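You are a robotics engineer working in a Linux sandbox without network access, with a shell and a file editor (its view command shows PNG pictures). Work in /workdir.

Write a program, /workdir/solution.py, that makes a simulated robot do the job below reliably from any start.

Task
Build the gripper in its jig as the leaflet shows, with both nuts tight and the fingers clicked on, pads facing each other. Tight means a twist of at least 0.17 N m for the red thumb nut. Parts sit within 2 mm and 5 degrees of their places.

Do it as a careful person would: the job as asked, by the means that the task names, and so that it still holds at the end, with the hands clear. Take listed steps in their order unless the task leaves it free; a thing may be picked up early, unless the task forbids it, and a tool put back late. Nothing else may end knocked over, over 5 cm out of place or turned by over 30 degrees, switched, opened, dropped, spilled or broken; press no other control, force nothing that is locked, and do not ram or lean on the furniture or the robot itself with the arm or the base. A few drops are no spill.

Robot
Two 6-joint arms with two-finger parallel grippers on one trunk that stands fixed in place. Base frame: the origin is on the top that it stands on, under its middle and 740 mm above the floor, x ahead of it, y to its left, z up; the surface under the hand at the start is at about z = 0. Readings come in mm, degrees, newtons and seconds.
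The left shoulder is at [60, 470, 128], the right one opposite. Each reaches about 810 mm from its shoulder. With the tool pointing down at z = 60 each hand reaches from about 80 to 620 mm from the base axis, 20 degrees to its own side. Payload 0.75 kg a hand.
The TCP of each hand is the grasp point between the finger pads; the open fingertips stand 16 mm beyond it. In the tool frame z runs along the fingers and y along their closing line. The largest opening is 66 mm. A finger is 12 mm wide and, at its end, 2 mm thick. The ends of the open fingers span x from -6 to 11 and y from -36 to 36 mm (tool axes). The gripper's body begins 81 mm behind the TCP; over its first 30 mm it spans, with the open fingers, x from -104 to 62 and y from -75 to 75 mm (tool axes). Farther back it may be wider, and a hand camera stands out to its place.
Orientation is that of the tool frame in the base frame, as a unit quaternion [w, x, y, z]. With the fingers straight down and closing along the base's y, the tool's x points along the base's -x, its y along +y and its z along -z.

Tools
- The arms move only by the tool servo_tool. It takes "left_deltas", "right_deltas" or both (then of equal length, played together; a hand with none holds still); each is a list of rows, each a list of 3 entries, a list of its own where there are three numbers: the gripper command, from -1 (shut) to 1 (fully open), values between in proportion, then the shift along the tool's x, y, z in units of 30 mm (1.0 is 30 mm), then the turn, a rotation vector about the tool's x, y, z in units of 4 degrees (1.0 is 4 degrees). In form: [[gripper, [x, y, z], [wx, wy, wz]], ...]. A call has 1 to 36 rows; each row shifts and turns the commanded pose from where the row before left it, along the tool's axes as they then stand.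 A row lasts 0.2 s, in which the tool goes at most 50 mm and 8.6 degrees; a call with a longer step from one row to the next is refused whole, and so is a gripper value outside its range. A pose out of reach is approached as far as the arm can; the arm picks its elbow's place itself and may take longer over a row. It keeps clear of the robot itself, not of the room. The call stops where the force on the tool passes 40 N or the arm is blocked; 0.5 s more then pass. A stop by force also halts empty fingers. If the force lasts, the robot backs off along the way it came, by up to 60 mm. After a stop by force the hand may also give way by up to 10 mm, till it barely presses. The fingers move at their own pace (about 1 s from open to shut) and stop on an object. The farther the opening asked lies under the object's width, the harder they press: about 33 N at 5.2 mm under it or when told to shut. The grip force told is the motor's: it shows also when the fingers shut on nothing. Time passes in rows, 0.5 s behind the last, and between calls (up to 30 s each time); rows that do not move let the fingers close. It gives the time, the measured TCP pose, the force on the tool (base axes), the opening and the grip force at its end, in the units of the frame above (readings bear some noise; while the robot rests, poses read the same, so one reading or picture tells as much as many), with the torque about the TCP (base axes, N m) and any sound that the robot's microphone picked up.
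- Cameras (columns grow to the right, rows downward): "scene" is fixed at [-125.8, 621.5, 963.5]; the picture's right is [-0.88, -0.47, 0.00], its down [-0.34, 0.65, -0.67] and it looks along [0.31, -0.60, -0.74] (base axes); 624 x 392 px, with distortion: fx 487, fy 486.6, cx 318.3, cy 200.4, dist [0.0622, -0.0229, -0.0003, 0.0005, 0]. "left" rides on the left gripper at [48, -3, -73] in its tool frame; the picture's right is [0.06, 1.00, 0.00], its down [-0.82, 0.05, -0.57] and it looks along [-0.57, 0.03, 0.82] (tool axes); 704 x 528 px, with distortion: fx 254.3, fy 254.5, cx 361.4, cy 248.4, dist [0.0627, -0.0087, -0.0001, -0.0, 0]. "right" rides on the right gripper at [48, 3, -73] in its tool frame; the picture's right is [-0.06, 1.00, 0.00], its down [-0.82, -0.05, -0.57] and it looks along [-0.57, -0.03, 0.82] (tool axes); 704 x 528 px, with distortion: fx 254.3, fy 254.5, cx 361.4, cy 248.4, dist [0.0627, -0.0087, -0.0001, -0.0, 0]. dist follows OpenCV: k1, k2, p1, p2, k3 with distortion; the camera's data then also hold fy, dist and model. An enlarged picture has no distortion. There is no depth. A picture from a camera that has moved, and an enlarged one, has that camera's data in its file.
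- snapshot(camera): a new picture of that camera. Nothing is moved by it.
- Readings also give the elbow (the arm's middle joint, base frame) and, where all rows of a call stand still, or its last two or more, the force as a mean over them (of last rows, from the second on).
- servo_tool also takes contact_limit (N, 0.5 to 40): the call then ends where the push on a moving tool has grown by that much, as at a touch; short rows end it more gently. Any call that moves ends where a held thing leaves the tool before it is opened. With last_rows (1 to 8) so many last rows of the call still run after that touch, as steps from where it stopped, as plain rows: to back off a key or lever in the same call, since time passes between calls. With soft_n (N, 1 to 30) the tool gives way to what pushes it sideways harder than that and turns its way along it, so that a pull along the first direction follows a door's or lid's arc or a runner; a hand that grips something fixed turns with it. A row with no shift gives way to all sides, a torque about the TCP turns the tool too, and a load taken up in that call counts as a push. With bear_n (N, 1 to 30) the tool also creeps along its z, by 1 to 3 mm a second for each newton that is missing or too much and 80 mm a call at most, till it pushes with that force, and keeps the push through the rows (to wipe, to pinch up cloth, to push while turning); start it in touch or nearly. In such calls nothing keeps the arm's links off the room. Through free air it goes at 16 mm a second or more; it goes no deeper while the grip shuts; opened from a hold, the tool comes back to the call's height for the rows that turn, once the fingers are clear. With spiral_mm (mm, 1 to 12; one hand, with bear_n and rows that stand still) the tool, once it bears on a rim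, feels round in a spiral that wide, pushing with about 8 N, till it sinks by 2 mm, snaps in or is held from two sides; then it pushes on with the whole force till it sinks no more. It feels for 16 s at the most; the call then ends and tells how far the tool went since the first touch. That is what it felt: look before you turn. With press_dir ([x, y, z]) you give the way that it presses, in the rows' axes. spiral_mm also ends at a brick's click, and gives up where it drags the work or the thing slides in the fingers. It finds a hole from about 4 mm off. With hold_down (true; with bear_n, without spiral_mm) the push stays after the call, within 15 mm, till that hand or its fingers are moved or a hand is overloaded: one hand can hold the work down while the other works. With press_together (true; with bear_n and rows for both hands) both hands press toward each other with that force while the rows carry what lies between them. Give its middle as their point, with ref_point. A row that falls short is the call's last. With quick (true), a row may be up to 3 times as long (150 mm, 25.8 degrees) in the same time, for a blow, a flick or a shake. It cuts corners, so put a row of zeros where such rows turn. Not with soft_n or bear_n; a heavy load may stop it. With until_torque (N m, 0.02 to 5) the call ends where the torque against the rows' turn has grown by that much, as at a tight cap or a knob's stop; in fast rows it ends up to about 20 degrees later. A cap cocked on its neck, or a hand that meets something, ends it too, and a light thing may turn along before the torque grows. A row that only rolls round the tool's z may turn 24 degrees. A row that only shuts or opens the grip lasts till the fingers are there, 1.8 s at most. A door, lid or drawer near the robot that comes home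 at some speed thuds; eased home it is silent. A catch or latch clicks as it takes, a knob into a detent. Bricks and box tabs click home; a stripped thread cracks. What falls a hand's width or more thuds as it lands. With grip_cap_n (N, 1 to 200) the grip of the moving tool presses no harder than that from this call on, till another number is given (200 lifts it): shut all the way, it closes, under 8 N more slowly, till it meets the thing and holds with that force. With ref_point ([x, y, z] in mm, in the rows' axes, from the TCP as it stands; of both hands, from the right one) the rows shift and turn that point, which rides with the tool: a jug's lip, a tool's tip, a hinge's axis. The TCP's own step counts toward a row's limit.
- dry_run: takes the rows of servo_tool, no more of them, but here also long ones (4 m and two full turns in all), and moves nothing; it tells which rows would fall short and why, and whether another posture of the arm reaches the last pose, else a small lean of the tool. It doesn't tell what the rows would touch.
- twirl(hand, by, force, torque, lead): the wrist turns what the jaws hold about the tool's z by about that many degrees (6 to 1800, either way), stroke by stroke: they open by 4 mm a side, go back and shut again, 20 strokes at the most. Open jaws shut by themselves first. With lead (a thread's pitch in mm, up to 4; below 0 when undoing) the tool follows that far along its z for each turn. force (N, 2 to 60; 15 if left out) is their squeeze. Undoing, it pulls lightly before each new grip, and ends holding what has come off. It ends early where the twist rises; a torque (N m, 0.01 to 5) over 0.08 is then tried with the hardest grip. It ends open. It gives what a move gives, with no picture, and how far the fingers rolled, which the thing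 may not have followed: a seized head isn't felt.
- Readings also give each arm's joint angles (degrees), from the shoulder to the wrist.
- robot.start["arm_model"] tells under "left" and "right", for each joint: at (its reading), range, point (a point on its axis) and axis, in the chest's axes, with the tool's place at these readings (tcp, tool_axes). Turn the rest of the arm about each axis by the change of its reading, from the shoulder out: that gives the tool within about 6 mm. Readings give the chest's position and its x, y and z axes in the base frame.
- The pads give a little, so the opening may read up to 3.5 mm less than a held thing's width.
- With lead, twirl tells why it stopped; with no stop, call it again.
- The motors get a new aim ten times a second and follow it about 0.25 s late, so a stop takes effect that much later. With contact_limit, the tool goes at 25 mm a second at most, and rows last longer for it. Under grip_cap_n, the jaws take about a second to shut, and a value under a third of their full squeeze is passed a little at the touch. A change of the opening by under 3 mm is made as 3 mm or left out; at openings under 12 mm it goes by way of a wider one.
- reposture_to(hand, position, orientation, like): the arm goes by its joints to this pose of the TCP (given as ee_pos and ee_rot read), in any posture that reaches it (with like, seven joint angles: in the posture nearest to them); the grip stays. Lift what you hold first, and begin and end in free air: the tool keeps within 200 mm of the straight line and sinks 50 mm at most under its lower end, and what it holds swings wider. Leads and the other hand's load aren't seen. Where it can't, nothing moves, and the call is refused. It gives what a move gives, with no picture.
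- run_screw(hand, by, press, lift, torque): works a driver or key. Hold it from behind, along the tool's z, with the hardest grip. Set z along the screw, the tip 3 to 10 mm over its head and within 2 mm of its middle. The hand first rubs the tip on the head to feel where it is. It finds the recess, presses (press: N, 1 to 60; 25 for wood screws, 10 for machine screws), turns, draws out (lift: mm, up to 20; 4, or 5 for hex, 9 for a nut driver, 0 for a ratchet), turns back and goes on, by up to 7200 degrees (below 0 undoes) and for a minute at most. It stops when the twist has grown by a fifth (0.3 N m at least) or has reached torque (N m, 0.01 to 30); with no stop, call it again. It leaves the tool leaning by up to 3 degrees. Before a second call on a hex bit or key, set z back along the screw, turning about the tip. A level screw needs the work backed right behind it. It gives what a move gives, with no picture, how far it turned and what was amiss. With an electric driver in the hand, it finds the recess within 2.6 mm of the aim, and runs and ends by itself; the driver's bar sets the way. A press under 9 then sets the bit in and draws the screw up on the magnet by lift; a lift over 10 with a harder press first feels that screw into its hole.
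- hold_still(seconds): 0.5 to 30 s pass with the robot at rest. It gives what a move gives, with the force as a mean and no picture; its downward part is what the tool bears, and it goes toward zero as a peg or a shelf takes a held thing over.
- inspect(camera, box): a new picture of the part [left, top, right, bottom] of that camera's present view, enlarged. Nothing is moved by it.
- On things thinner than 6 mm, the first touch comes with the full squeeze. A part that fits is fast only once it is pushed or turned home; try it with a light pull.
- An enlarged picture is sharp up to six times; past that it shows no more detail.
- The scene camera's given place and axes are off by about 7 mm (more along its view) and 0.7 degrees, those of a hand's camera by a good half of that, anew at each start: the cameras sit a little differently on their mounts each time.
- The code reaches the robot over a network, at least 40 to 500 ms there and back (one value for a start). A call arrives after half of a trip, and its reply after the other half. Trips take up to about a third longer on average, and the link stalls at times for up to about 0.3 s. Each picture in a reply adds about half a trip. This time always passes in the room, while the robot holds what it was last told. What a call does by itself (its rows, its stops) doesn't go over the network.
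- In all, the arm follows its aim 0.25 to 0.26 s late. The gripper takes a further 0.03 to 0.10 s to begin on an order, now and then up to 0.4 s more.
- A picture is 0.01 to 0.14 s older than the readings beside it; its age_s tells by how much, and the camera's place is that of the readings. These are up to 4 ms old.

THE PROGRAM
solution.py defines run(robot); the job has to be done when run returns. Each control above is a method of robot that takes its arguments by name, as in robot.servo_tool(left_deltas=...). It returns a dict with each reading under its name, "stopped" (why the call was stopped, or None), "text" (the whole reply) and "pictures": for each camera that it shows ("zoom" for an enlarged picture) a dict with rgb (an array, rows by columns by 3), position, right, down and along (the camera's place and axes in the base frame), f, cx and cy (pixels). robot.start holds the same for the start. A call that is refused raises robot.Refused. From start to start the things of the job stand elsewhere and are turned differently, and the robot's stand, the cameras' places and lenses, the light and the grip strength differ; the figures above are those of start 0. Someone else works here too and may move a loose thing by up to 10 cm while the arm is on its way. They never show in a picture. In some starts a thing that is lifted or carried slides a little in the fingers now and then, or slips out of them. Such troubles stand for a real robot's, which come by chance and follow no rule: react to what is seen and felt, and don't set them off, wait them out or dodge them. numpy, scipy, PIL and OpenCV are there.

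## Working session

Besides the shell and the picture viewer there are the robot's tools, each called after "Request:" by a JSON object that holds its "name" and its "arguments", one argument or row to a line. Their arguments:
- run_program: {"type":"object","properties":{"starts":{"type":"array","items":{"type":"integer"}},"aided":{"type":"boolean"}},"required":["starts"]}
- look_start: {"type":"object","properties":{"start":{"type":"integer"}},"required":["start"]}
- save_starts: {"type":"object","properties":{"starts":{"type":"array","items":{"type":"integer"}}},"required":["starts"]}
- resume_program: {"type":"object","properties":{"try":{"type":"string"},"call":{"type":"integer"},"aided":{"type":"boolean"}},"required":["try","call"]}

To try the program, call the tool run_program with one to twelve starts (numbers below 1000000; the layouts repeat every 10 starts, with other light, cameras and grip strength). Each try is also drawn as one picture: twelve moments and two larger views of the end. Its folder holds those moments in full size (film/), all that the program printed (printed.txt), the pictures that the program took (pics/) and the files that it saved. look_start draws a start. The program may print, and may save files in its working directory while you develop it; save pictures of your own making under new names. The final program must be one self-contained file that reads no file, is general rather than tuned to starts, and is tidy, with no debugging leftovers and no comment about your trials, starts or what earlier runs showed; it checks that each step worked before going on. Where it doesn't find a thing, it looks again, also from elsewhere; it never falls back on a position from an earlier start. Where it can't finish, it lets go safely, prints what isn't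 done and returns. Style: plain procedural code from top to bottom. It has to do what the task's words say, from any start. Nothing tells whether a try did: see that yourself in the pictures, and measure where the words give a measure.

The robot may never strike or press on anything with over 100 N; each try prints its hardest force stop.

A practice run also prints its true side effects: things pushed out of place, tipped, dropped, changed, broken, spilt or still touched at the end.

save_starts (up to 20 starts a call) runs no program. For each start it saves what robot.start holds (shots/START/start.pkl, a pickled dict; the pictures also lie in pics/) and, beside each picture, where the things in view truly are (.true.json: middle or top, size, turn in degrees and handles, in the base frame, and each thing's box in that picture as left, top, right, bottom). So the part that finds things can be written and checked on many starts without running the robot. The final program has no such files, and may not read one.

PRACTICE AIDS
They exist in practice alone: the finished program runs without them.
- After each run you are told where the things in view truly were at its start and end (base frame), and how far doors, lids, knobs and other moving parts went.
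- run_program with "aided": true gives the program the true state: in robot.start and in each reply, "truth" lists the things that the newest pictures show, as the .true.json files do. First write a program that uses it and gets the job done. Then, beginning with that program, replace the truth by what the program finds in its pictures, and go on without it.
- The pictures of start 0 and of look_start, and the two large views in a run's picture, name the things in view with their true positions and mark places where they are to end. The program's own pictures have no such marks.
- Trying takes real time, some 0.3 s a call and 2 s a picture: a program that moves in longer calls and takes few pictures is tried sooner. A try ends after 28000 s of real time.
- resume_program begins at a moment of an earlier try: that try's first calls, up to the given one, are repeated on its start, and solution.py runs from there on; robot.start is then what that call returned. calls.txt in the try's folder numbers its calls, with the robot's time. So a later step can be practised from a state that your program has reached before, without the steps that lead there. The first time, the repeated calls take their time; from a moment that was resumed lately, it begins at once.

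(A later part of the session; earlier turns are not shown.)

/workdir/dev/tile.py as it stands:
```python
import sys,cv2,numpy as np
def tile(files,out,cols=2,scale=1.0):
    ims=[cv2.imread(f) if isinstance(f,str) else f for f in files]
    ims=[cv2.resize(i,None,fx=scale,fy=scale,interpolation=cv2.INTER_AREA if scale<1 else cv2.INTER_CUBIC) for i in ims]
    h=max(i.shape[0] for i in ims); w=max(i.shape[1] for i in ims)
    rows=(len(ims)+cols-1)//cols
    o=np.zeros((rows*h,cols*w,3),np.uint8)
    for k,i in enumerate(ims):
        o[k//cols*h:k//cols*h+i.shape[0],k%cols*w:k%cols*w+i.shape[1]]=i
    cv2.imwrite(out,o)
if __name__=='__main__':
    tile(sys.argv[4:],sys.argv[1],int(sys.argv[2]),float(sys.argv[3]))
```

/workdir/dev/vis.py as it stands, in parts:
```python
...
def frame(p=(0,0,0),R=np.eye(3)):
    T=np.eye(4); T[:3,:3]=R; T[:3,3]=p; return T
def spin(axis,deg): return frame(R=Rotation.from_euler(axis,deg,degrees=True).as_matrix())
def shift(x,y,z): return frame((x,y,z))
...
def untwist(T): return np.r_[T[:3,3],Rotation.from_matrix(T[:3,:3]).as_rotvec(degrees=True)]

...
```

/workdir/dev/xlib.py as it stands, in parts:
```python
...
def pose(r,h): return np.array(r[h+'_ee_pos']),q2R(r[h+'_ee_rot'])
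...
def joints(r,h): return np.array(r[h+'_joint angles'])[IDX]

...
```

View /workdir/v/a.png

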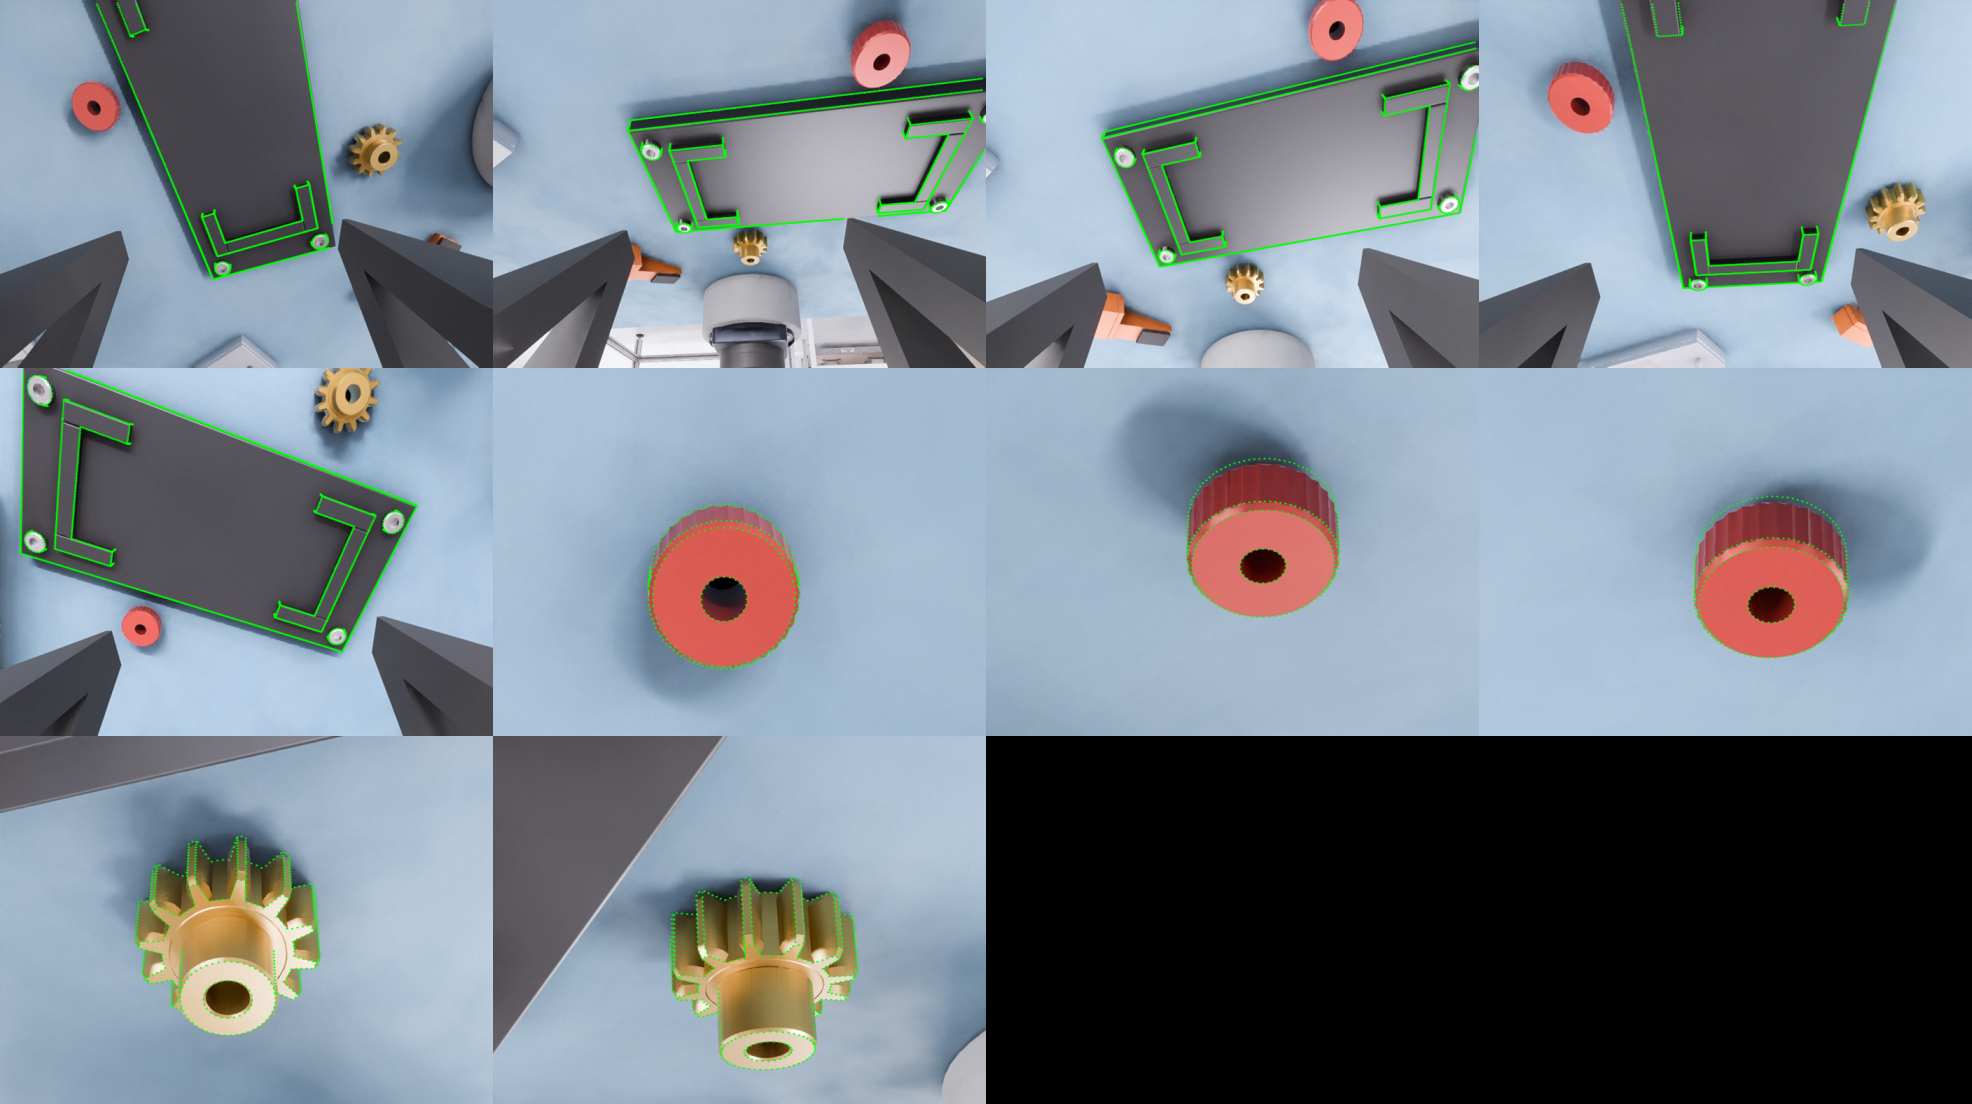

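View /workdir/v/b.png

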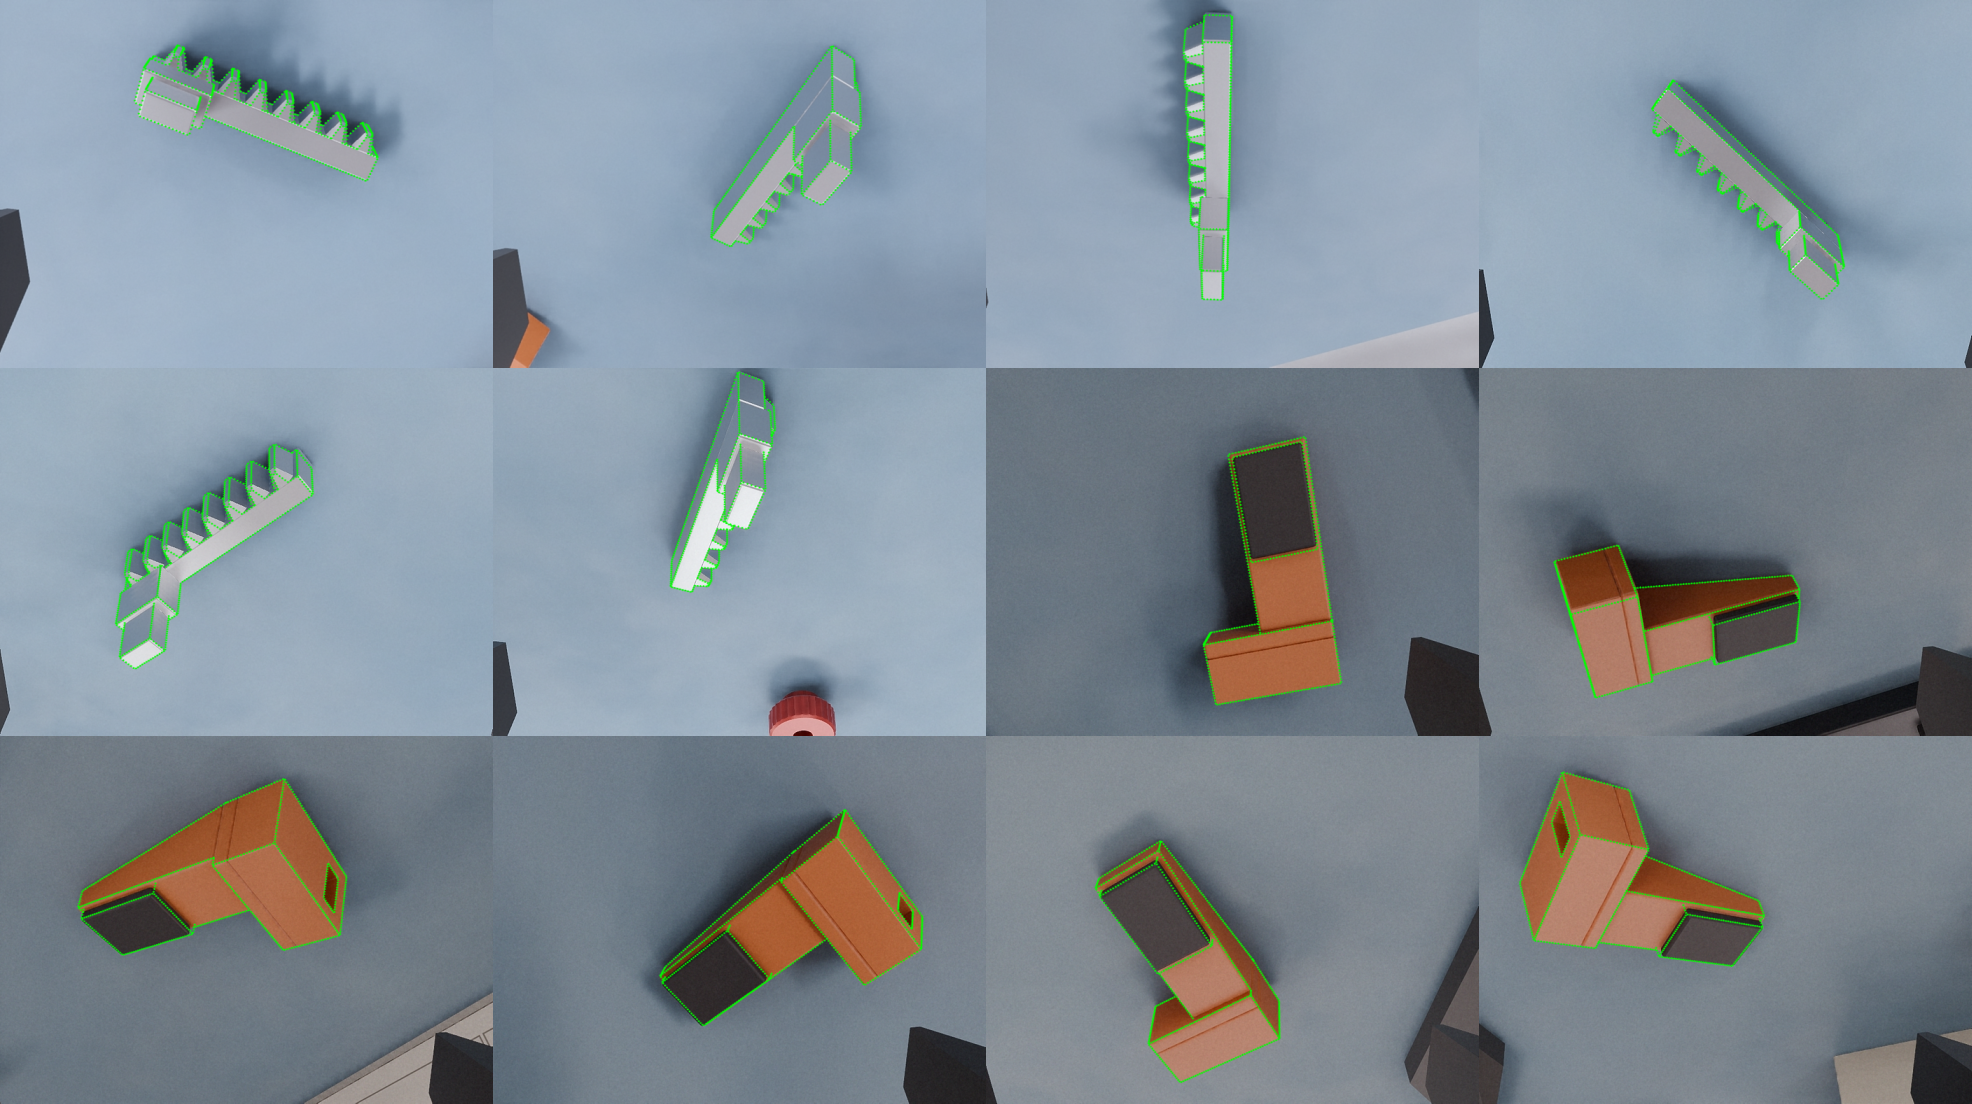

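```bash
cd /workdir/dev; cat > t7.py <<'E'
from pfit import *
from xlib import joints
W=pickle.load(open('big.pkl','rb'))+pickle.load(open('smalla.pkl','rb'))[:5]
TW=dict(plate=shift(264,153,0)@spin('z',24),body=shift(258,-181,0),cover=shift(113,-267,0)@spin('z',60))
for n,p,w in W:
    l=w['l']; v=w['v']
    if n=='jig':
        print('jig',untwist(v['T']@w['T']),joints(l['read'],l['hand'])); continue
    Tc=TW[n]@inv(w['T']); C=inv(frame(*pose(l['read'],l['hand'])))@v['T']
    A=Tc@inv(C); B=v['T']@inv(C)
    print(n,l['hand'],'world: dp',A[:3,3]-B[:3,3],'rot',untwist(A@inv(B))[3:],'tool:',untwist(inv(B)@A),joints(l['read'],l['hand']))
E
python3 t7.py
```

```text
plate left world: dp [ 0.2  -7.56 -0.39] rot [-0.45 -0.97 -1.56] tool: [-6.43 -3.98  0.26 -0.58 -0.93  1.54] [ 57.3   2.2 101.4  -0.8  77.    0.7]
plate left world: dp [-0.31 -3.27  1.6 ] rot [-0.57 -0.28 -1.55] tool: [ 1.51 -2.19 -2.5   1.21  0.17  1.14] [ 77.   14.5  91.9 -21.8  87.1 123.1]
plate left world: dp [-5.89 -3.52 -1.13] rot [-0.61 -1.22 -1.34] tool: [-5.5   2.12  3.69 -0.24  1.06  1.57] [  40.1   19.3   83.5   18.9   92.3 -128.7]
body right world: dp [-2.92 -4.99  3.1 ] rot [0.74 1.5  1.  ] tool: [ 5.8  -0.51 -3.02 -1.64  0.25 -1.02] [ 55.1  -1.3 108.7  -0.6  73.3   0.3]
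body right world: dp [ 4.6  -2.73  4.41] rot [2.81 1.23 0.73] tool: [ 3.05  0.58 -6.2   1.56 -2.29 -1.51] [  35.4   11.7   98.3   20.8   83.3 -124.9]
body right world: dp [-1.62 -2.06  0.77] rot [-0.4   3.15  0.44] tool: [-0.99 -2.52 -0.4   2.33  1.53 -1.59] [ 74.6  15.   93.7 -19.6  88.  132.3]
cover right world: dp [-2.62 -7.46  2.34] rot [0.63 2.03 0.45] tool: [ 7.91  0.59 -2.25 -2.12 -0.1  -0.47] [ 74.9 -26.2 136.3  -1.   70.7   0.1]
cover right world: dp [ 4.04 -1.02  2.45] rot [2.46 2.17 0.17] tool: [ 2.76  0.73 -3.9   2.   -2.36 -1.1 ] [  45.3   -9.   127.9   18.    78.1 -136.5]
cover right world: dp [-1.3  -4.15  1.36] rot [-1.53  2.9  -0.37] tool: [-1.75 -4.16 -0.68  2.78  1.51 -0.91] [103.6  -6.  125.  -17.   80.8 143.7]
jig [179.75 -43.5   -2.89  -0.63  -1.39  89.31] [75.  22.9 79.  -0.9 78.8  0.2]
jig [174.54 -49.32  -4.61  -3.3    0.52  89.23] [  59.9   36.6   62.3   21.3   92.7 -116.2]
jig [177.07 -48.2   -2.84  -2.83   0.07  88.89] [  66.3   25.8   69.2    9.4   87.7 -103.8]
jig [174.96 -44.04  -2.24  -0.9   -0.52  89.64] [ 68.1   3.  113.9  12.4  42.1 -30.3]
jig [181.87 -45.25  -1.4   -1.48  -1.76  88.86] [75.6 20.8 77.5 -0.4 82.3 55.2]
```

```bash
cd /workdir; ls; ls dev v runs; wc -l dev/*.py; cat dev/xlib.py
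```

```text
dev
pics
runs
shots
solution.py
start0
v
dev:
__pycache__
big.pkl
pfit.py
shapes.py
sheet.py
smalla.pkl
smallb.pkl
t1.py
t2.py
t3.py
t4.py
t5.py
t6.py
t7.py
tile.py
vis.py
xlib.py

runs:
002_start1
003_start0
004_start1
005_start0
006_start0
006_start4
007_start0

v:
a.png
b.png
   60 dev/pfit.py
   37 dev/shapes.py
   15 dev/sheet.py
   12 dev/t1.py
   10 dev/t2.py
    6 dev/t3.py
   36 dev/t4.py
   18 dev/t5.py
    4 dev/t6.py
   11 dev/t7.py
   12 dev/tile.py
  144 dev/vis.py
   92 dev/xlib.py
  457 total
import numpy as np, pickle
from scipy.spatial.transform import Rotation as Rot
np.set_printoptions(precision=2,suppress=True,linewidth=200)
def q2R(q): return Rot.from_quat([q[1],q[2],q[3],q[0]]).as_matrix()
def R2q(R):
    q=Rot.from_matrix(R).as_quat(); return [q[3],q[0],q[1],q[2]]
def Rz(a): return Rot.from_euler('z',a,degrees=True).as_matrix()
def Ry(a): return Rot.from_euler('y',a,degrees=True).as_matrix()
def Rx(a): return Rot.from_euler('x',a,degrees=True).as_matrix()
DOWN=np.diag([-1.,1,-1])
def rv(R): return Rot.from_matrix(R).as_rotvec(degrees=True)
def pose(r,h): return np.array(r[h+'_ee_pos']),q2R(r[h+'_ee_rot'])
def rows_between(p0,R0,p1,R1,g,step=30,astep=6,nmin=1):
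    w=rv(R0.T@R1); d=p1-p0
    n=int(max(nmin,np.ceil(np.linalg.norm(d)/step),np.ceil(np.linalg.norm(w)/astep)))
    rows=[];R=R0
    dR=Rot.from_rotvec(w/n,degrees=True).as_matrix()
    for i in range(n):
        rows.append([g,list(R.T@d/n/30),list(w/n/4)]); R=R@dR
    return rows

IDX=[0,1,3,4,5,6]
def fk(model,q,jac=False):
    R=np.eye(3); t=np.zeros(3); ax=[];pt=[]
    for i,a in zip(IDX,q):
        w=R@np.array(model['axis'][i]); w/=np.linalg.norm(w); p=R@np.array(model['point'][i])+t
        ax.append(w);pt.append(p)
        D=Rot.from_rotvec(w*np.radians(a-model['at'][i])).as_matrix()
        R=D@R; t=D@(t-p)+p
    tcp=R@np.array(model['tcp'])+t
    T=R@Rot.from_matrix(np.array(model['tool_axes']).T).as_matrix()
    if jac:
        J=np.array([np.r_[np.cross(w,tcp-p)*np.pi/180,w] for w,p in zip(ax,pt)]).T
        return tcp+[0,0,128],T,J
    return tcp+[0,0,128],T
def ik(model,p,R,q0):
    q=np.array(q0,float)
    for i in range(60):
        pp,RR,J=fk(model,q,True)
        e=np.r_[p-pp,rv(R@RR.T)]
        W=np.array([1,1,1,3,3,3.])
        dq=np.linalg.solve((J*W[:,None]).T@(J*W[:,None])+1e-3*np.eye(6),(J*W[:,None]).T@(e*W))
        m=np.abs(dq).max()
        q+=dq*min(1,15/max(m,1e-9))
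        if m<1e-4: break
    return q,np.linalg.norm(e)
def joints(r,h): return np.array(r[h+'_joint angles'])[IDX]

CAM={'left':(np.array([48,-3,-73.]),),'right':(np.array([48,3,-73.]),)}
SH={'left':np.array([60,470.,128]),'right':np.array([60,-470.,128])}
class X:
    def __init__(s,robot):
        s.robot=robot; s.r=robot.start; s.M=robot.start.get('arm_model') or pickle.load(open('/workdir/shots/0/start.pkl','rb'))['arm_model']
        s.C={h:pose(s.r,h) for h in SH}; s.Q={h:joints(s.r,h) for h in SH}; s.g={h:1 for h in SH}; s.log=[]; s.n=0
    def path(s,h,p,R,dq=8):
        q0=s.Q[h]; best=None
        az=np.degrees(np.arctan2(p[1]-SH[h][1],p[0]-SH[h][0])); sg=-1 if h=='left' else 1
        for q7 in (-120,0,120):
            q,e=ik(s.M[h],p,R,[sg*az,0,80,0,90,q7])
            q[5]=(q[5]+180)%360-180
            rg=np.array(s.M[h]['range'])[IDX]
            if e<0.1 and (q>rg[:,0]+1).all() and (q<rg[:,1]-1).all() and abs(q[3])<100: best=q;break
        return best
    def jmove(s,h,p,R,g=None,**kw):
        q=s.path(h,np.array(p,float),R)
        if q is None: print('unreachable',p); return None
        if g is not None: s.g[h]=g
        q0=s.Q[h]; p0=s.C[h][0]
        for n in range(1,200):
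            P=[fk(s.M[h],q0+(q-q0)*i/n) for i in range(n+1)]
            P=[(p0+(p-p0)*i/n,a[1]) for i,a in enumerate(P)]
            if all(np.linalg.norm(a[0]-b[0])<45 and np.linalg.norm(rv(a[1].T@b[1]))<8.3 for a,b in zip(P,P[1:])): break
        P[0]=s.C[h]
        rows=[]
        for a,b in zip(P,P[1:]): rows+=rows_between(*a,*b,s.g[h],step=49,astep=8.5)
        for i in range(0,len(rows),36):
            s.r=s.robot.servo_tool(**{h+'_deltas':rows[i:i+36]},**kw)
        s.C[h]=(np.array(p,float),R); s.Q[h]=q
        pr,Rr=pose(s.r,h)
        print('%.1f'%s.r['time_s'],h,'p',pr,'err',pr-p,rv(Rr@R.T),s.r['stopped'],[l for l in s.r['text'].split('\n') if ':' not in l or not l.startswith(('left_','right_','chest','time','left joints','right joints'))])
        return s.r
    def shot(s,h,tag,box=None):
        r=s.robot.snapshot(camera=h) if box is None else s.robot.inspect(camera=h,box=[int(v) for v in box])
        pic=r['pictures'][h if box is None else 'zoom']
        s.log.append(dict(tag=tag,hand=h,pic=pic,read={k:v for k,v in s.r.items() if k!='pictures'},truth=r.get('truth'),box=box))
        return pic
    def save(s): pickle.dump(s.log,open('log.pkl','wb'))
def project(pic,P):
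    v=np.atleast_2d(P)-pic['position']; z=v@pic['along']; x=v@pic['right']/z; y=v@pic['down']/z
    if 'dist' in pic:
        r2=x*x+y*y; k=1+pic['dist'][0]*r2+pic['dist'][1]*r2*r2; x=x*k;y=y*k
    return np.c_[pic['f']*x+pic['cx'],pic.get('fy',pic['f'])*y+pic['cy']]
```

```bash
cd /workdir; cat dev/vis.py; cat dev/shapes.py
```

```text
import numpy as np, cv2
from scipy.spatial import ConvexHull
from scipy.spatial.transform import Rotation
np.set_printoptions(precision=2,suppress=True,linewidth=200)

def frame(p=(0,0,0),R=np.eye(3)):
    T=np.eye(4); T[:3,:3]=R; T[:3,3]=p; return T
def spin(axis,deg): return frame(R=Rotation.from_euler(axis,deg,degrees=True).as_matrix())
def shift(x,y,z): return frame((x,y,z))
def inv(T): return frame(-T[:3,:3].T@T[:3,3],T[:3,:3].T)
def carry(T,P): return np.asarray(P,float)@T[:3,:3].T+T[:3,3]
def twist(v): return frame(v[:3],Rotation.from_rotvec(v[3:],degrees=True).as_matrix())
def untwist(T): return np.r_[T[:3,3],Rotation.from_matrix(T[:3,:3]).as_rotvec(degrees=True)]

def box(x0,x1,y0,y1,z0,z1): return np.array([(x,y,z) for x in (x0,x1) for y in (y0,y1) for z in (z0,z1)],float)
def disc(x,y,r,z,n=24):
    a=np.arange(n)*2*np.pi/n
    return np.c_[x+r*np.cos(a),y+r*np.sin(a),np.full(n,z)]
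def turned(x,y,*rz): return np.vstack([disc(x,y,r,z) for r,z in rz])

def model(solids,rims=(),step=1.5):
    planes,first,edges=[],[],[]; off=0
    for pts in solids:
        H=ConvexHull(pts); first.append(sum(map(len,planes)))
        planes.append(np.unique(H.equations.round(4)+0.0,axis=0))
        N=H.equations[:,:3]
        for i,k in np.ndindex(H.neighbors.shape):
            j=H.neighbors[i,k]
            if j>i and N[i]@N[j]<0.9999: edges.append((*(np.delete(H.simplices[i],k)+off),N[i],N[j],False))
        off+=len(pts)
    for pts,n in rims:
        for i in range(len(pts)): edges.append((off+i,off+(i+1)%len(pts),np.array(n,float),np.array(n,float),True))
        off+=len(pts)
    V=np.vstack(list(solids)+[r[0] for r in rims])
    rows=[]
    for a,b,n1,n2,rim in edges:
        L=np.linalg.norm(V[b]-V[a]); n=max(1,int(L/step))
        for t in (np.arange(n)+.5)/n: rows.append((a,b,t,*n1,*n2,rim,L/n))
    rows=np.array(rows); a,b=rows[:,0].astype(int),rows[:,1].astype(int); t=rows[:,2:3]
    m=dict(solids=solids,planes=np.vstack(planes),first=np.array(first))
    P=V[a]*(1-t)+V[b]*t; n1,n2=rows[:,3:6],rows[:,6:9]; rim=rows[:,9]>0
    def inside(Q): return (np.maximum.reduceat(Q@m['planes'][:,:3].T+m['planes'][:,3],m['first'],axis=1)<0).any(1)
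    qa,qb,qc=inside(P+.1*(n1-n2)),inside(P+.1*(n2-n1)),inside(P+.1*(n1+n2))
    keep=rim|~(qa|qb|qc)|((n1*n2).sum(1)>.85)&~qc
    D=V[b]-V[a]; D/=np.linalg.norm(D,axis=1)[:,None]
    m.update(P=P[keep],D=D[keep],n1=n1[keep],n2=n2[keep],crease=(rim|((n1*n2).sum(1)<.85))[keep],len=rows[keep,10],abt=(a[keep],b[keep],t[keep]))
    return m

def hidden(P,eye,m,T,grow=-0.06):
    Ti=inv(T); pl=m['planes']
    d0=carry(Ti,P)@pl[:,:3].T+pl[:,3]-grow; d1=pl[:,:3]@carry(Ti,eye)+pl[:,3]-grow
    with np.errstate(all='ignore'): t=d0/(d0-d1)
    enter=np.maximum.reduceat(np.where(d0>0,np.where(d1>0,2,t),0),m['first'],axis=1)
    leave=np.minimum.reduceat(np.where((d0<=0)&(d1>0),t,1),m['first'],axis=1)
    return (enter<leave).any(1)

def view(pic):
    R=Rotation.from_matrix(np.c_[pic['right'],pic['down'],pic['along']]).as_matrix()
    img=pic['rgb']; f=pic['f']; c=np.array([pic['cx'],pic['cy']])
    if 'dist' in pic:
        K=np.array([[f,0,c[0]],[0,pic['fy'],c[1]],[0,0,1]]); K2=K.copy(); K2[1,1]=f
        img=cv2.undistort(img,K,pic['dist'],None,K2)
    return dict(T=frame(pic['position'],R),f=f,c=c,rgb=img,img=cv2.GaussianBlur(img.astype(np.float32),(0,0),.8))
def pixel(v,P): return P[...,:2]/P[...,2:]*v['f']+v['c']

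def outline(v,m,T,others=()):
    """indices of the samples seen with the model at T (camera frame)"""
    eye=inv(T)[:3,3]; ray=eye-m['P']
    f1,f2=(ray*m['n1']).sum(1)>0,(ray*m['n2']).sum(1)>0
    P=carry(T,m['P']); u=pixel(v,P); h,w=v['img'].shape[:2]
    i=np.flatnonzero(((f1!=f2)|m['crease']&f1)&(P[:,2]>5)&(u>3).all(1)&(u<[w-4,h-4]).all(1))
    if len(i): i=i[~hidden(P[i],np.zeros(3),m,T)]
    for o,To,grow in others:
        if len(i): i=i[~hidden(P[i],np.zeros(3),o,To,grow)]
    return i

def probe(v,P,D,reach):
    u=pixel(v,P); t=pixel(v,P+.1*D)-u; L=np.linalg.norm(t,axis=1); t/=L[:,None]+1e-9; n=np.c_[-t[:,1],t[:,0]]
    s=np.arange(-reach-2,reach+3.)
    prof=0
    for k in (-1.5,0,1.5):
        q=(u[:,None]+n[:,None]*s[:,None]+k*t[:,None]).astype(np.float32)
        prof=prof+cv2.remap(v['img'],q[...,0],q[...,1],cv2.INTER_LINEAR,borderMode=cv2.BORDER_REPLICATE)/3
    g=np.linalg.norm(prof[:,2:]-prof[:,:-2],axis=2)/2
    a,b,c=g[:,:-2],g[:,1:-1],g[:,2:]
    light=prof[:,2:-2].mean(2)+25
    peak=(b>a)&(b>=c)
    at=s[2:-2]+np.where(peak,.5*(a-c)/np.minimum(a-2*b+c,-1e-9),0)
    return u,n,at,np.where(peak,b/light,0),L*10

def match(v,P,D,reach):
    u,n,at,g,L=probe(v,P,D,int(np.ceil(reach)))
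    sc=np.where(g>.008,g/(g+.04),0)*np.exp(-.5*(at/(reach*.6))**2)
    k=sc.argmax(1); r=np.arange(len(k))
    gg=g[r,k]
    return u+n*at[r,k][:,None],n,np.where(sc[r,k]>0,gg/(gg+.03),0),L

def fit(v,m,T,others=(),reach=(12,8,5,3,3,2,2),sig=None):
    T0=T.copy(); sig=np.array([30,30,30,10,10,10.]) if sig is None else np.array(sig,float)
    for R in reach:
        i=outline(v,m,T,others)
        if len(i)<8: return T,0
        q,n,w,L=match(v,carry(T,m['P'][i]),carry(T,m['P'][i]+m['D'][i])-carry(T,m['P'][i]),R)
        w0=np.minimum(m['len'][i]*L/5,1)
        for _ in range(4):
            P=carry(T,m['P'][i]); e=((q-pixel(v,P))*n).sum(1)
            G=np.c_[n,-(n*P[:,:2]).sum(1)/P[:,2]]*v['f']/P[:,2:]@T[:3,:3]
            J=np.c_[G,np.cross(m['P'][i],G)*np.pi/180]
            s=max(.5,R/4); W=w*w0/(1+(e/s)**2)**2/s**2/4
            d=np.linalg.solve(J.T@(J*W[:,None])+np.diag(sig**-2),J.T@(W*e)+untwist(inv(T)@T0)/sig**2)
            T=T@twist(d)
    return T,float((w0*(w>.3)*(np.abs(e)<1.2)).sum()/w0.sum())

def draw(v,items,others=(),k=1):
    im=cv2.resize(v['rgb'][:,:,::-1],None,fx=k,fy=k,interpolation=cv2.INTER_CUBIC)
    for j,(m,T) in enumerate(items):
        oth=[(a,b,-.06) for l,(a,b) in enumerate(items) if l!=j]+list(others)
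        i=outline(v,m,T,oth)
        for u in pixel(v,carry(T,m['P'][i])): cv2.circle(im,tuple(np.round(((u+.5)*k-.5)*16).astype(int)),12,[(0,255,0),(255,0,255),(0,255,255),(255,255,0)][j%4],-1,cv2.LINE_AA,4)
    return im

def search(v,m,T,span,yaws=(0,),others=(),local=np.eye(4),cells=12):
    step=span/cells
    k=min(1,1.5/(step*v['f']/T[2,3]))
    img=np.log(cv2.resize(v['img'],None,fx=k,fy=k,interpolation=cv2.INTER_AREA)+25)
    gx,gy=cv2.Sobel(img,-1,1,0)/8,cv2.Sobel(img,-1,0,1)/8
    a=np.arange(8)*np.pi/8
    g=np.array([np.linalg.norm(gx*np.cos(b)+gy*np.sin(b),axis=2) for b in a])
    g=np.maximum(g-.8*np.roll(g,4,0),0); g=g/(g+.03)
    g=np.array([cv2.GaussianBlur(x,(0,0),.8)-cv2.blur(x,(11,11))*.7 for x in g])
    s=np.arange(-cells,cells+1)*step; off=np.array([(x,y,0) for x in s for y in s])
    best=(-9,T)
    for yaw in yaws:
        Tm=T@spin('z',yaw)@local
        i=outline(v,m,Tm,others)
        if len(i)<8: continue
        P=carry(Tm,m['P'][i]); t=pixel(v,P+.1*m['D'][i]@Tm[:3,:3].T)-pixel(v,P)
        w=np.cumsum(np.linalg.norm(t,axis=1)*m['len'][i]); j=np.searchsorted(w,(np.arange(200)+.5)/200*w[-1])
        b=np.round((np.arctan2(t[j,1],t[j,0])+np.pi/2)/np.pi*8).astype(int)%8
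        u=np.round((pixel(v,P[j]+(off@T[:3,:3].T)[:,None])+.5)*k-.5).astype(int)
        ok=(u>=0).all(2)&(u[...,0]<g.shape[2])&(u[...,1]<g.shape[1]); u[~ok]=0
        sc=(g[b,u[...,1],u[...,0]]*ok).mean(1)
        if sc.max()>best[0]: best=(sc.max(),T@shift(*off[sc.argmax()])@spin('z',yaw))
    return best[1],best[0]
from vis import *
def rsq(h,r,z0,z1):
    a=np.radians(np.arange(0,91,22.5)); q=np.c_[h-r+r*np.cos(a),h-r+r*np.sin(a)]
    return np.array([(sx*x,sy*y,z) for x,y in q for sx in(1,-1) for sy in(1,-1) for z in(z0,z1)])
def rect(x0,x1,y0,y1,z): return np.array([(x0,y0,z),(x1,y0,z),(x1,y1,z),(x0,y1,z)],float)
UP=(0,0,1)
def plate(L=65,W=24,H=8,sx=54,sr=3,top=72,tr=2,pk=18):
    return [box(-L,L,-W,W,0,H)]+[turned(s*sx,0,(sr,H-1),(sr,top-(sr-tr)),(tr,top)) for s in(1,-1)],[(rect(-pk,pk,-pk,pk,H),UP)]
def motor(h=17.5,r=3,z1=5,z2=28,H=33,h2=17,sr=3,top=55,tr=2):
    return [rsq(h,r,0,z1),rsq(h2,r,z1-1,z2+1),rsq(h,r,z2,H),turned(0,0,(sr,H-1),(sr,top-(sr-tr)),(tr,top))],[]
def body(L=65,W=24,F=35,H=44.5,wi=20,iy=10,ix=15,sx=54,hr=3.3,cr=5):
    return [box(-L,L,-W,W,0,F)]+[box(-L,L,s*wi,s*W,F-1,H) for s in(1,-1)]+[box(s*ix,s*L,-iy,iy,F-1,H) for s in(1,-1)],[(disc(s*sx,0,hr,H),UP) for s in(1,-1)]+[(disc(0,0,cr,F),UP)]
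def cover(L=65,W=24,H=8,sx=54,hr=3.3,cr=7.5,x1=42,y0=13,y1=20.5):
    return [box(-L,L,-y0,y0,0,H)]+[box(-L,L,s*y1,s*W,0,H) for s in(1,-1)]+[box(s*x1,s*L,-W,W,0,H) for s in(1,-1)],[(disc(s*sx,0,hr,H),UP) for s in(1,-1)]+[(disc(0,0,cr,H),UP)]
def jig(L=91,W=42,H=8,fx=65.4,fy=24.4,t=8,fz=12,x0=45,sx=82.5,sy=32.2,sr=5,sz=12):
    S=[box(-L,L,-W,W,0,H)]
    for s in(1,-1):
        S.append(box(s*fx,s*(fx+t),-fy-1,fy+1,H-1,fz))
        for u in(1,-1): S+=[box(s*x0,s*(fx+t),u*fy,u*(fy+t),H-1,fz),turned(s*sx,u*sy,(sr,H-1),(sr,sz))]
    return S,[]
def nut(R=10.8,r=10,z0=4,z1=13.2,H=14,hr=3.2,br=6.5):
    return [turned(0,0,(br,0),(br,z0+1)),turned(0,0,(R,z0),(R,z1),(r,H))],[(disc(0,0,hr,H),UP)]
def pinion(R=13.6,r0=9.4,w0=1.6,w1=.6,zt=7,H0=9,wt=.4,Rt=12.5,hub=6.5,H=20,hr=3.05):
    S=[turned(0,0,(r0,0),(r0,H0)),turned(0,0,(hub,H0-1),(hub,H))]
    t=np.array([(x,s*w,z) for x,w,z in((r0-.6,w0,0),(R,w1,0),(r0-.6,w0,zt),(R,w1,zt),(r0-.6,wt*2,H0),(Rt,wt,H0)) for s in(1,-1)])
    return S+[carry(spin('z',30*k),t) for k in range(12)],[(disc(0,0,hr,H),UP)]
def rack(L=26.5,yb=5,y0=-.5,H=9,yt=-5,w0=2.2,w1=.7,zt=7,wt=.4,ytt=-4,pitch=6.283,px0=12.5,py0=-1.2,pz=20,tx0=14.5,tx1=24.5,ty0=-.4,ty1=4.2,top=32,t0=0):
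    t=np.array([(s*w,y,z) for y,w,z in((y0+.3,w0,0),(yt,w1,0),(y0+.3,w0,zt),(yt,w1,zt),(y0+.3,wt*3,H),(ytt,wt,H)) for s in(1,-1)])
    return [box(-L,L,y0,yb,0,H),box(px0,L,py0,yb,H-.01,pz),box(tx0,tx1,ty0,ty1,pz-1,top)]+[t+[(k-3.5)*pitch+t0,0,0] for k in range(8)],[]
def finger(x0=-9,x1=9,y0=-9,y1=23.5,Hb=16,bw=9,H=58,xb=-7,xt=-1,zk=16,xp=-10,pw=8,pz0=33,pz1=57,kx0=-5,kx1=5,ky0=14.3,ky1=19.3):
    blade=np.array([(x,s*bw,z) for x,z in((xb,Hb-1),(x1,Hb-1),(xt,H),(xb,H)) for s in(1,-1)])
    return [box(x0,x1,y0,y1,0,Hb),blade,box(xp,xb+1,-pw,pw,pz0,pz1)],[(rect(kx0,kx1,ky0,ky1,0),(0,0,-1))]
def jaw(tw=5,tt=1.5,x1=16.5,yi=6,yo=22,x2=-27,y2=8):
    a=np.array([(tw,0,16),(-tw,0,16),(tw,tt,16),(-tw,tt,16),(x1,yi,-36),(x1+1,yo,-36),(x2,y2,-55),(x2,26,-55),(x1,8.5,-62),(x1,26,-62),(-24,9,-62),(-24,26,-62)],float)
    b=np.array([(x,y,z) for x,z in ((16,-37),(21,-43),(22,-50),(19,-64),(10,-64)) for y in (8,26)],float)
    return [a,b],[]
JAW={s:model([p*[1,s,1] for p in jaw()[0]]) for s in(1,-1)}
```

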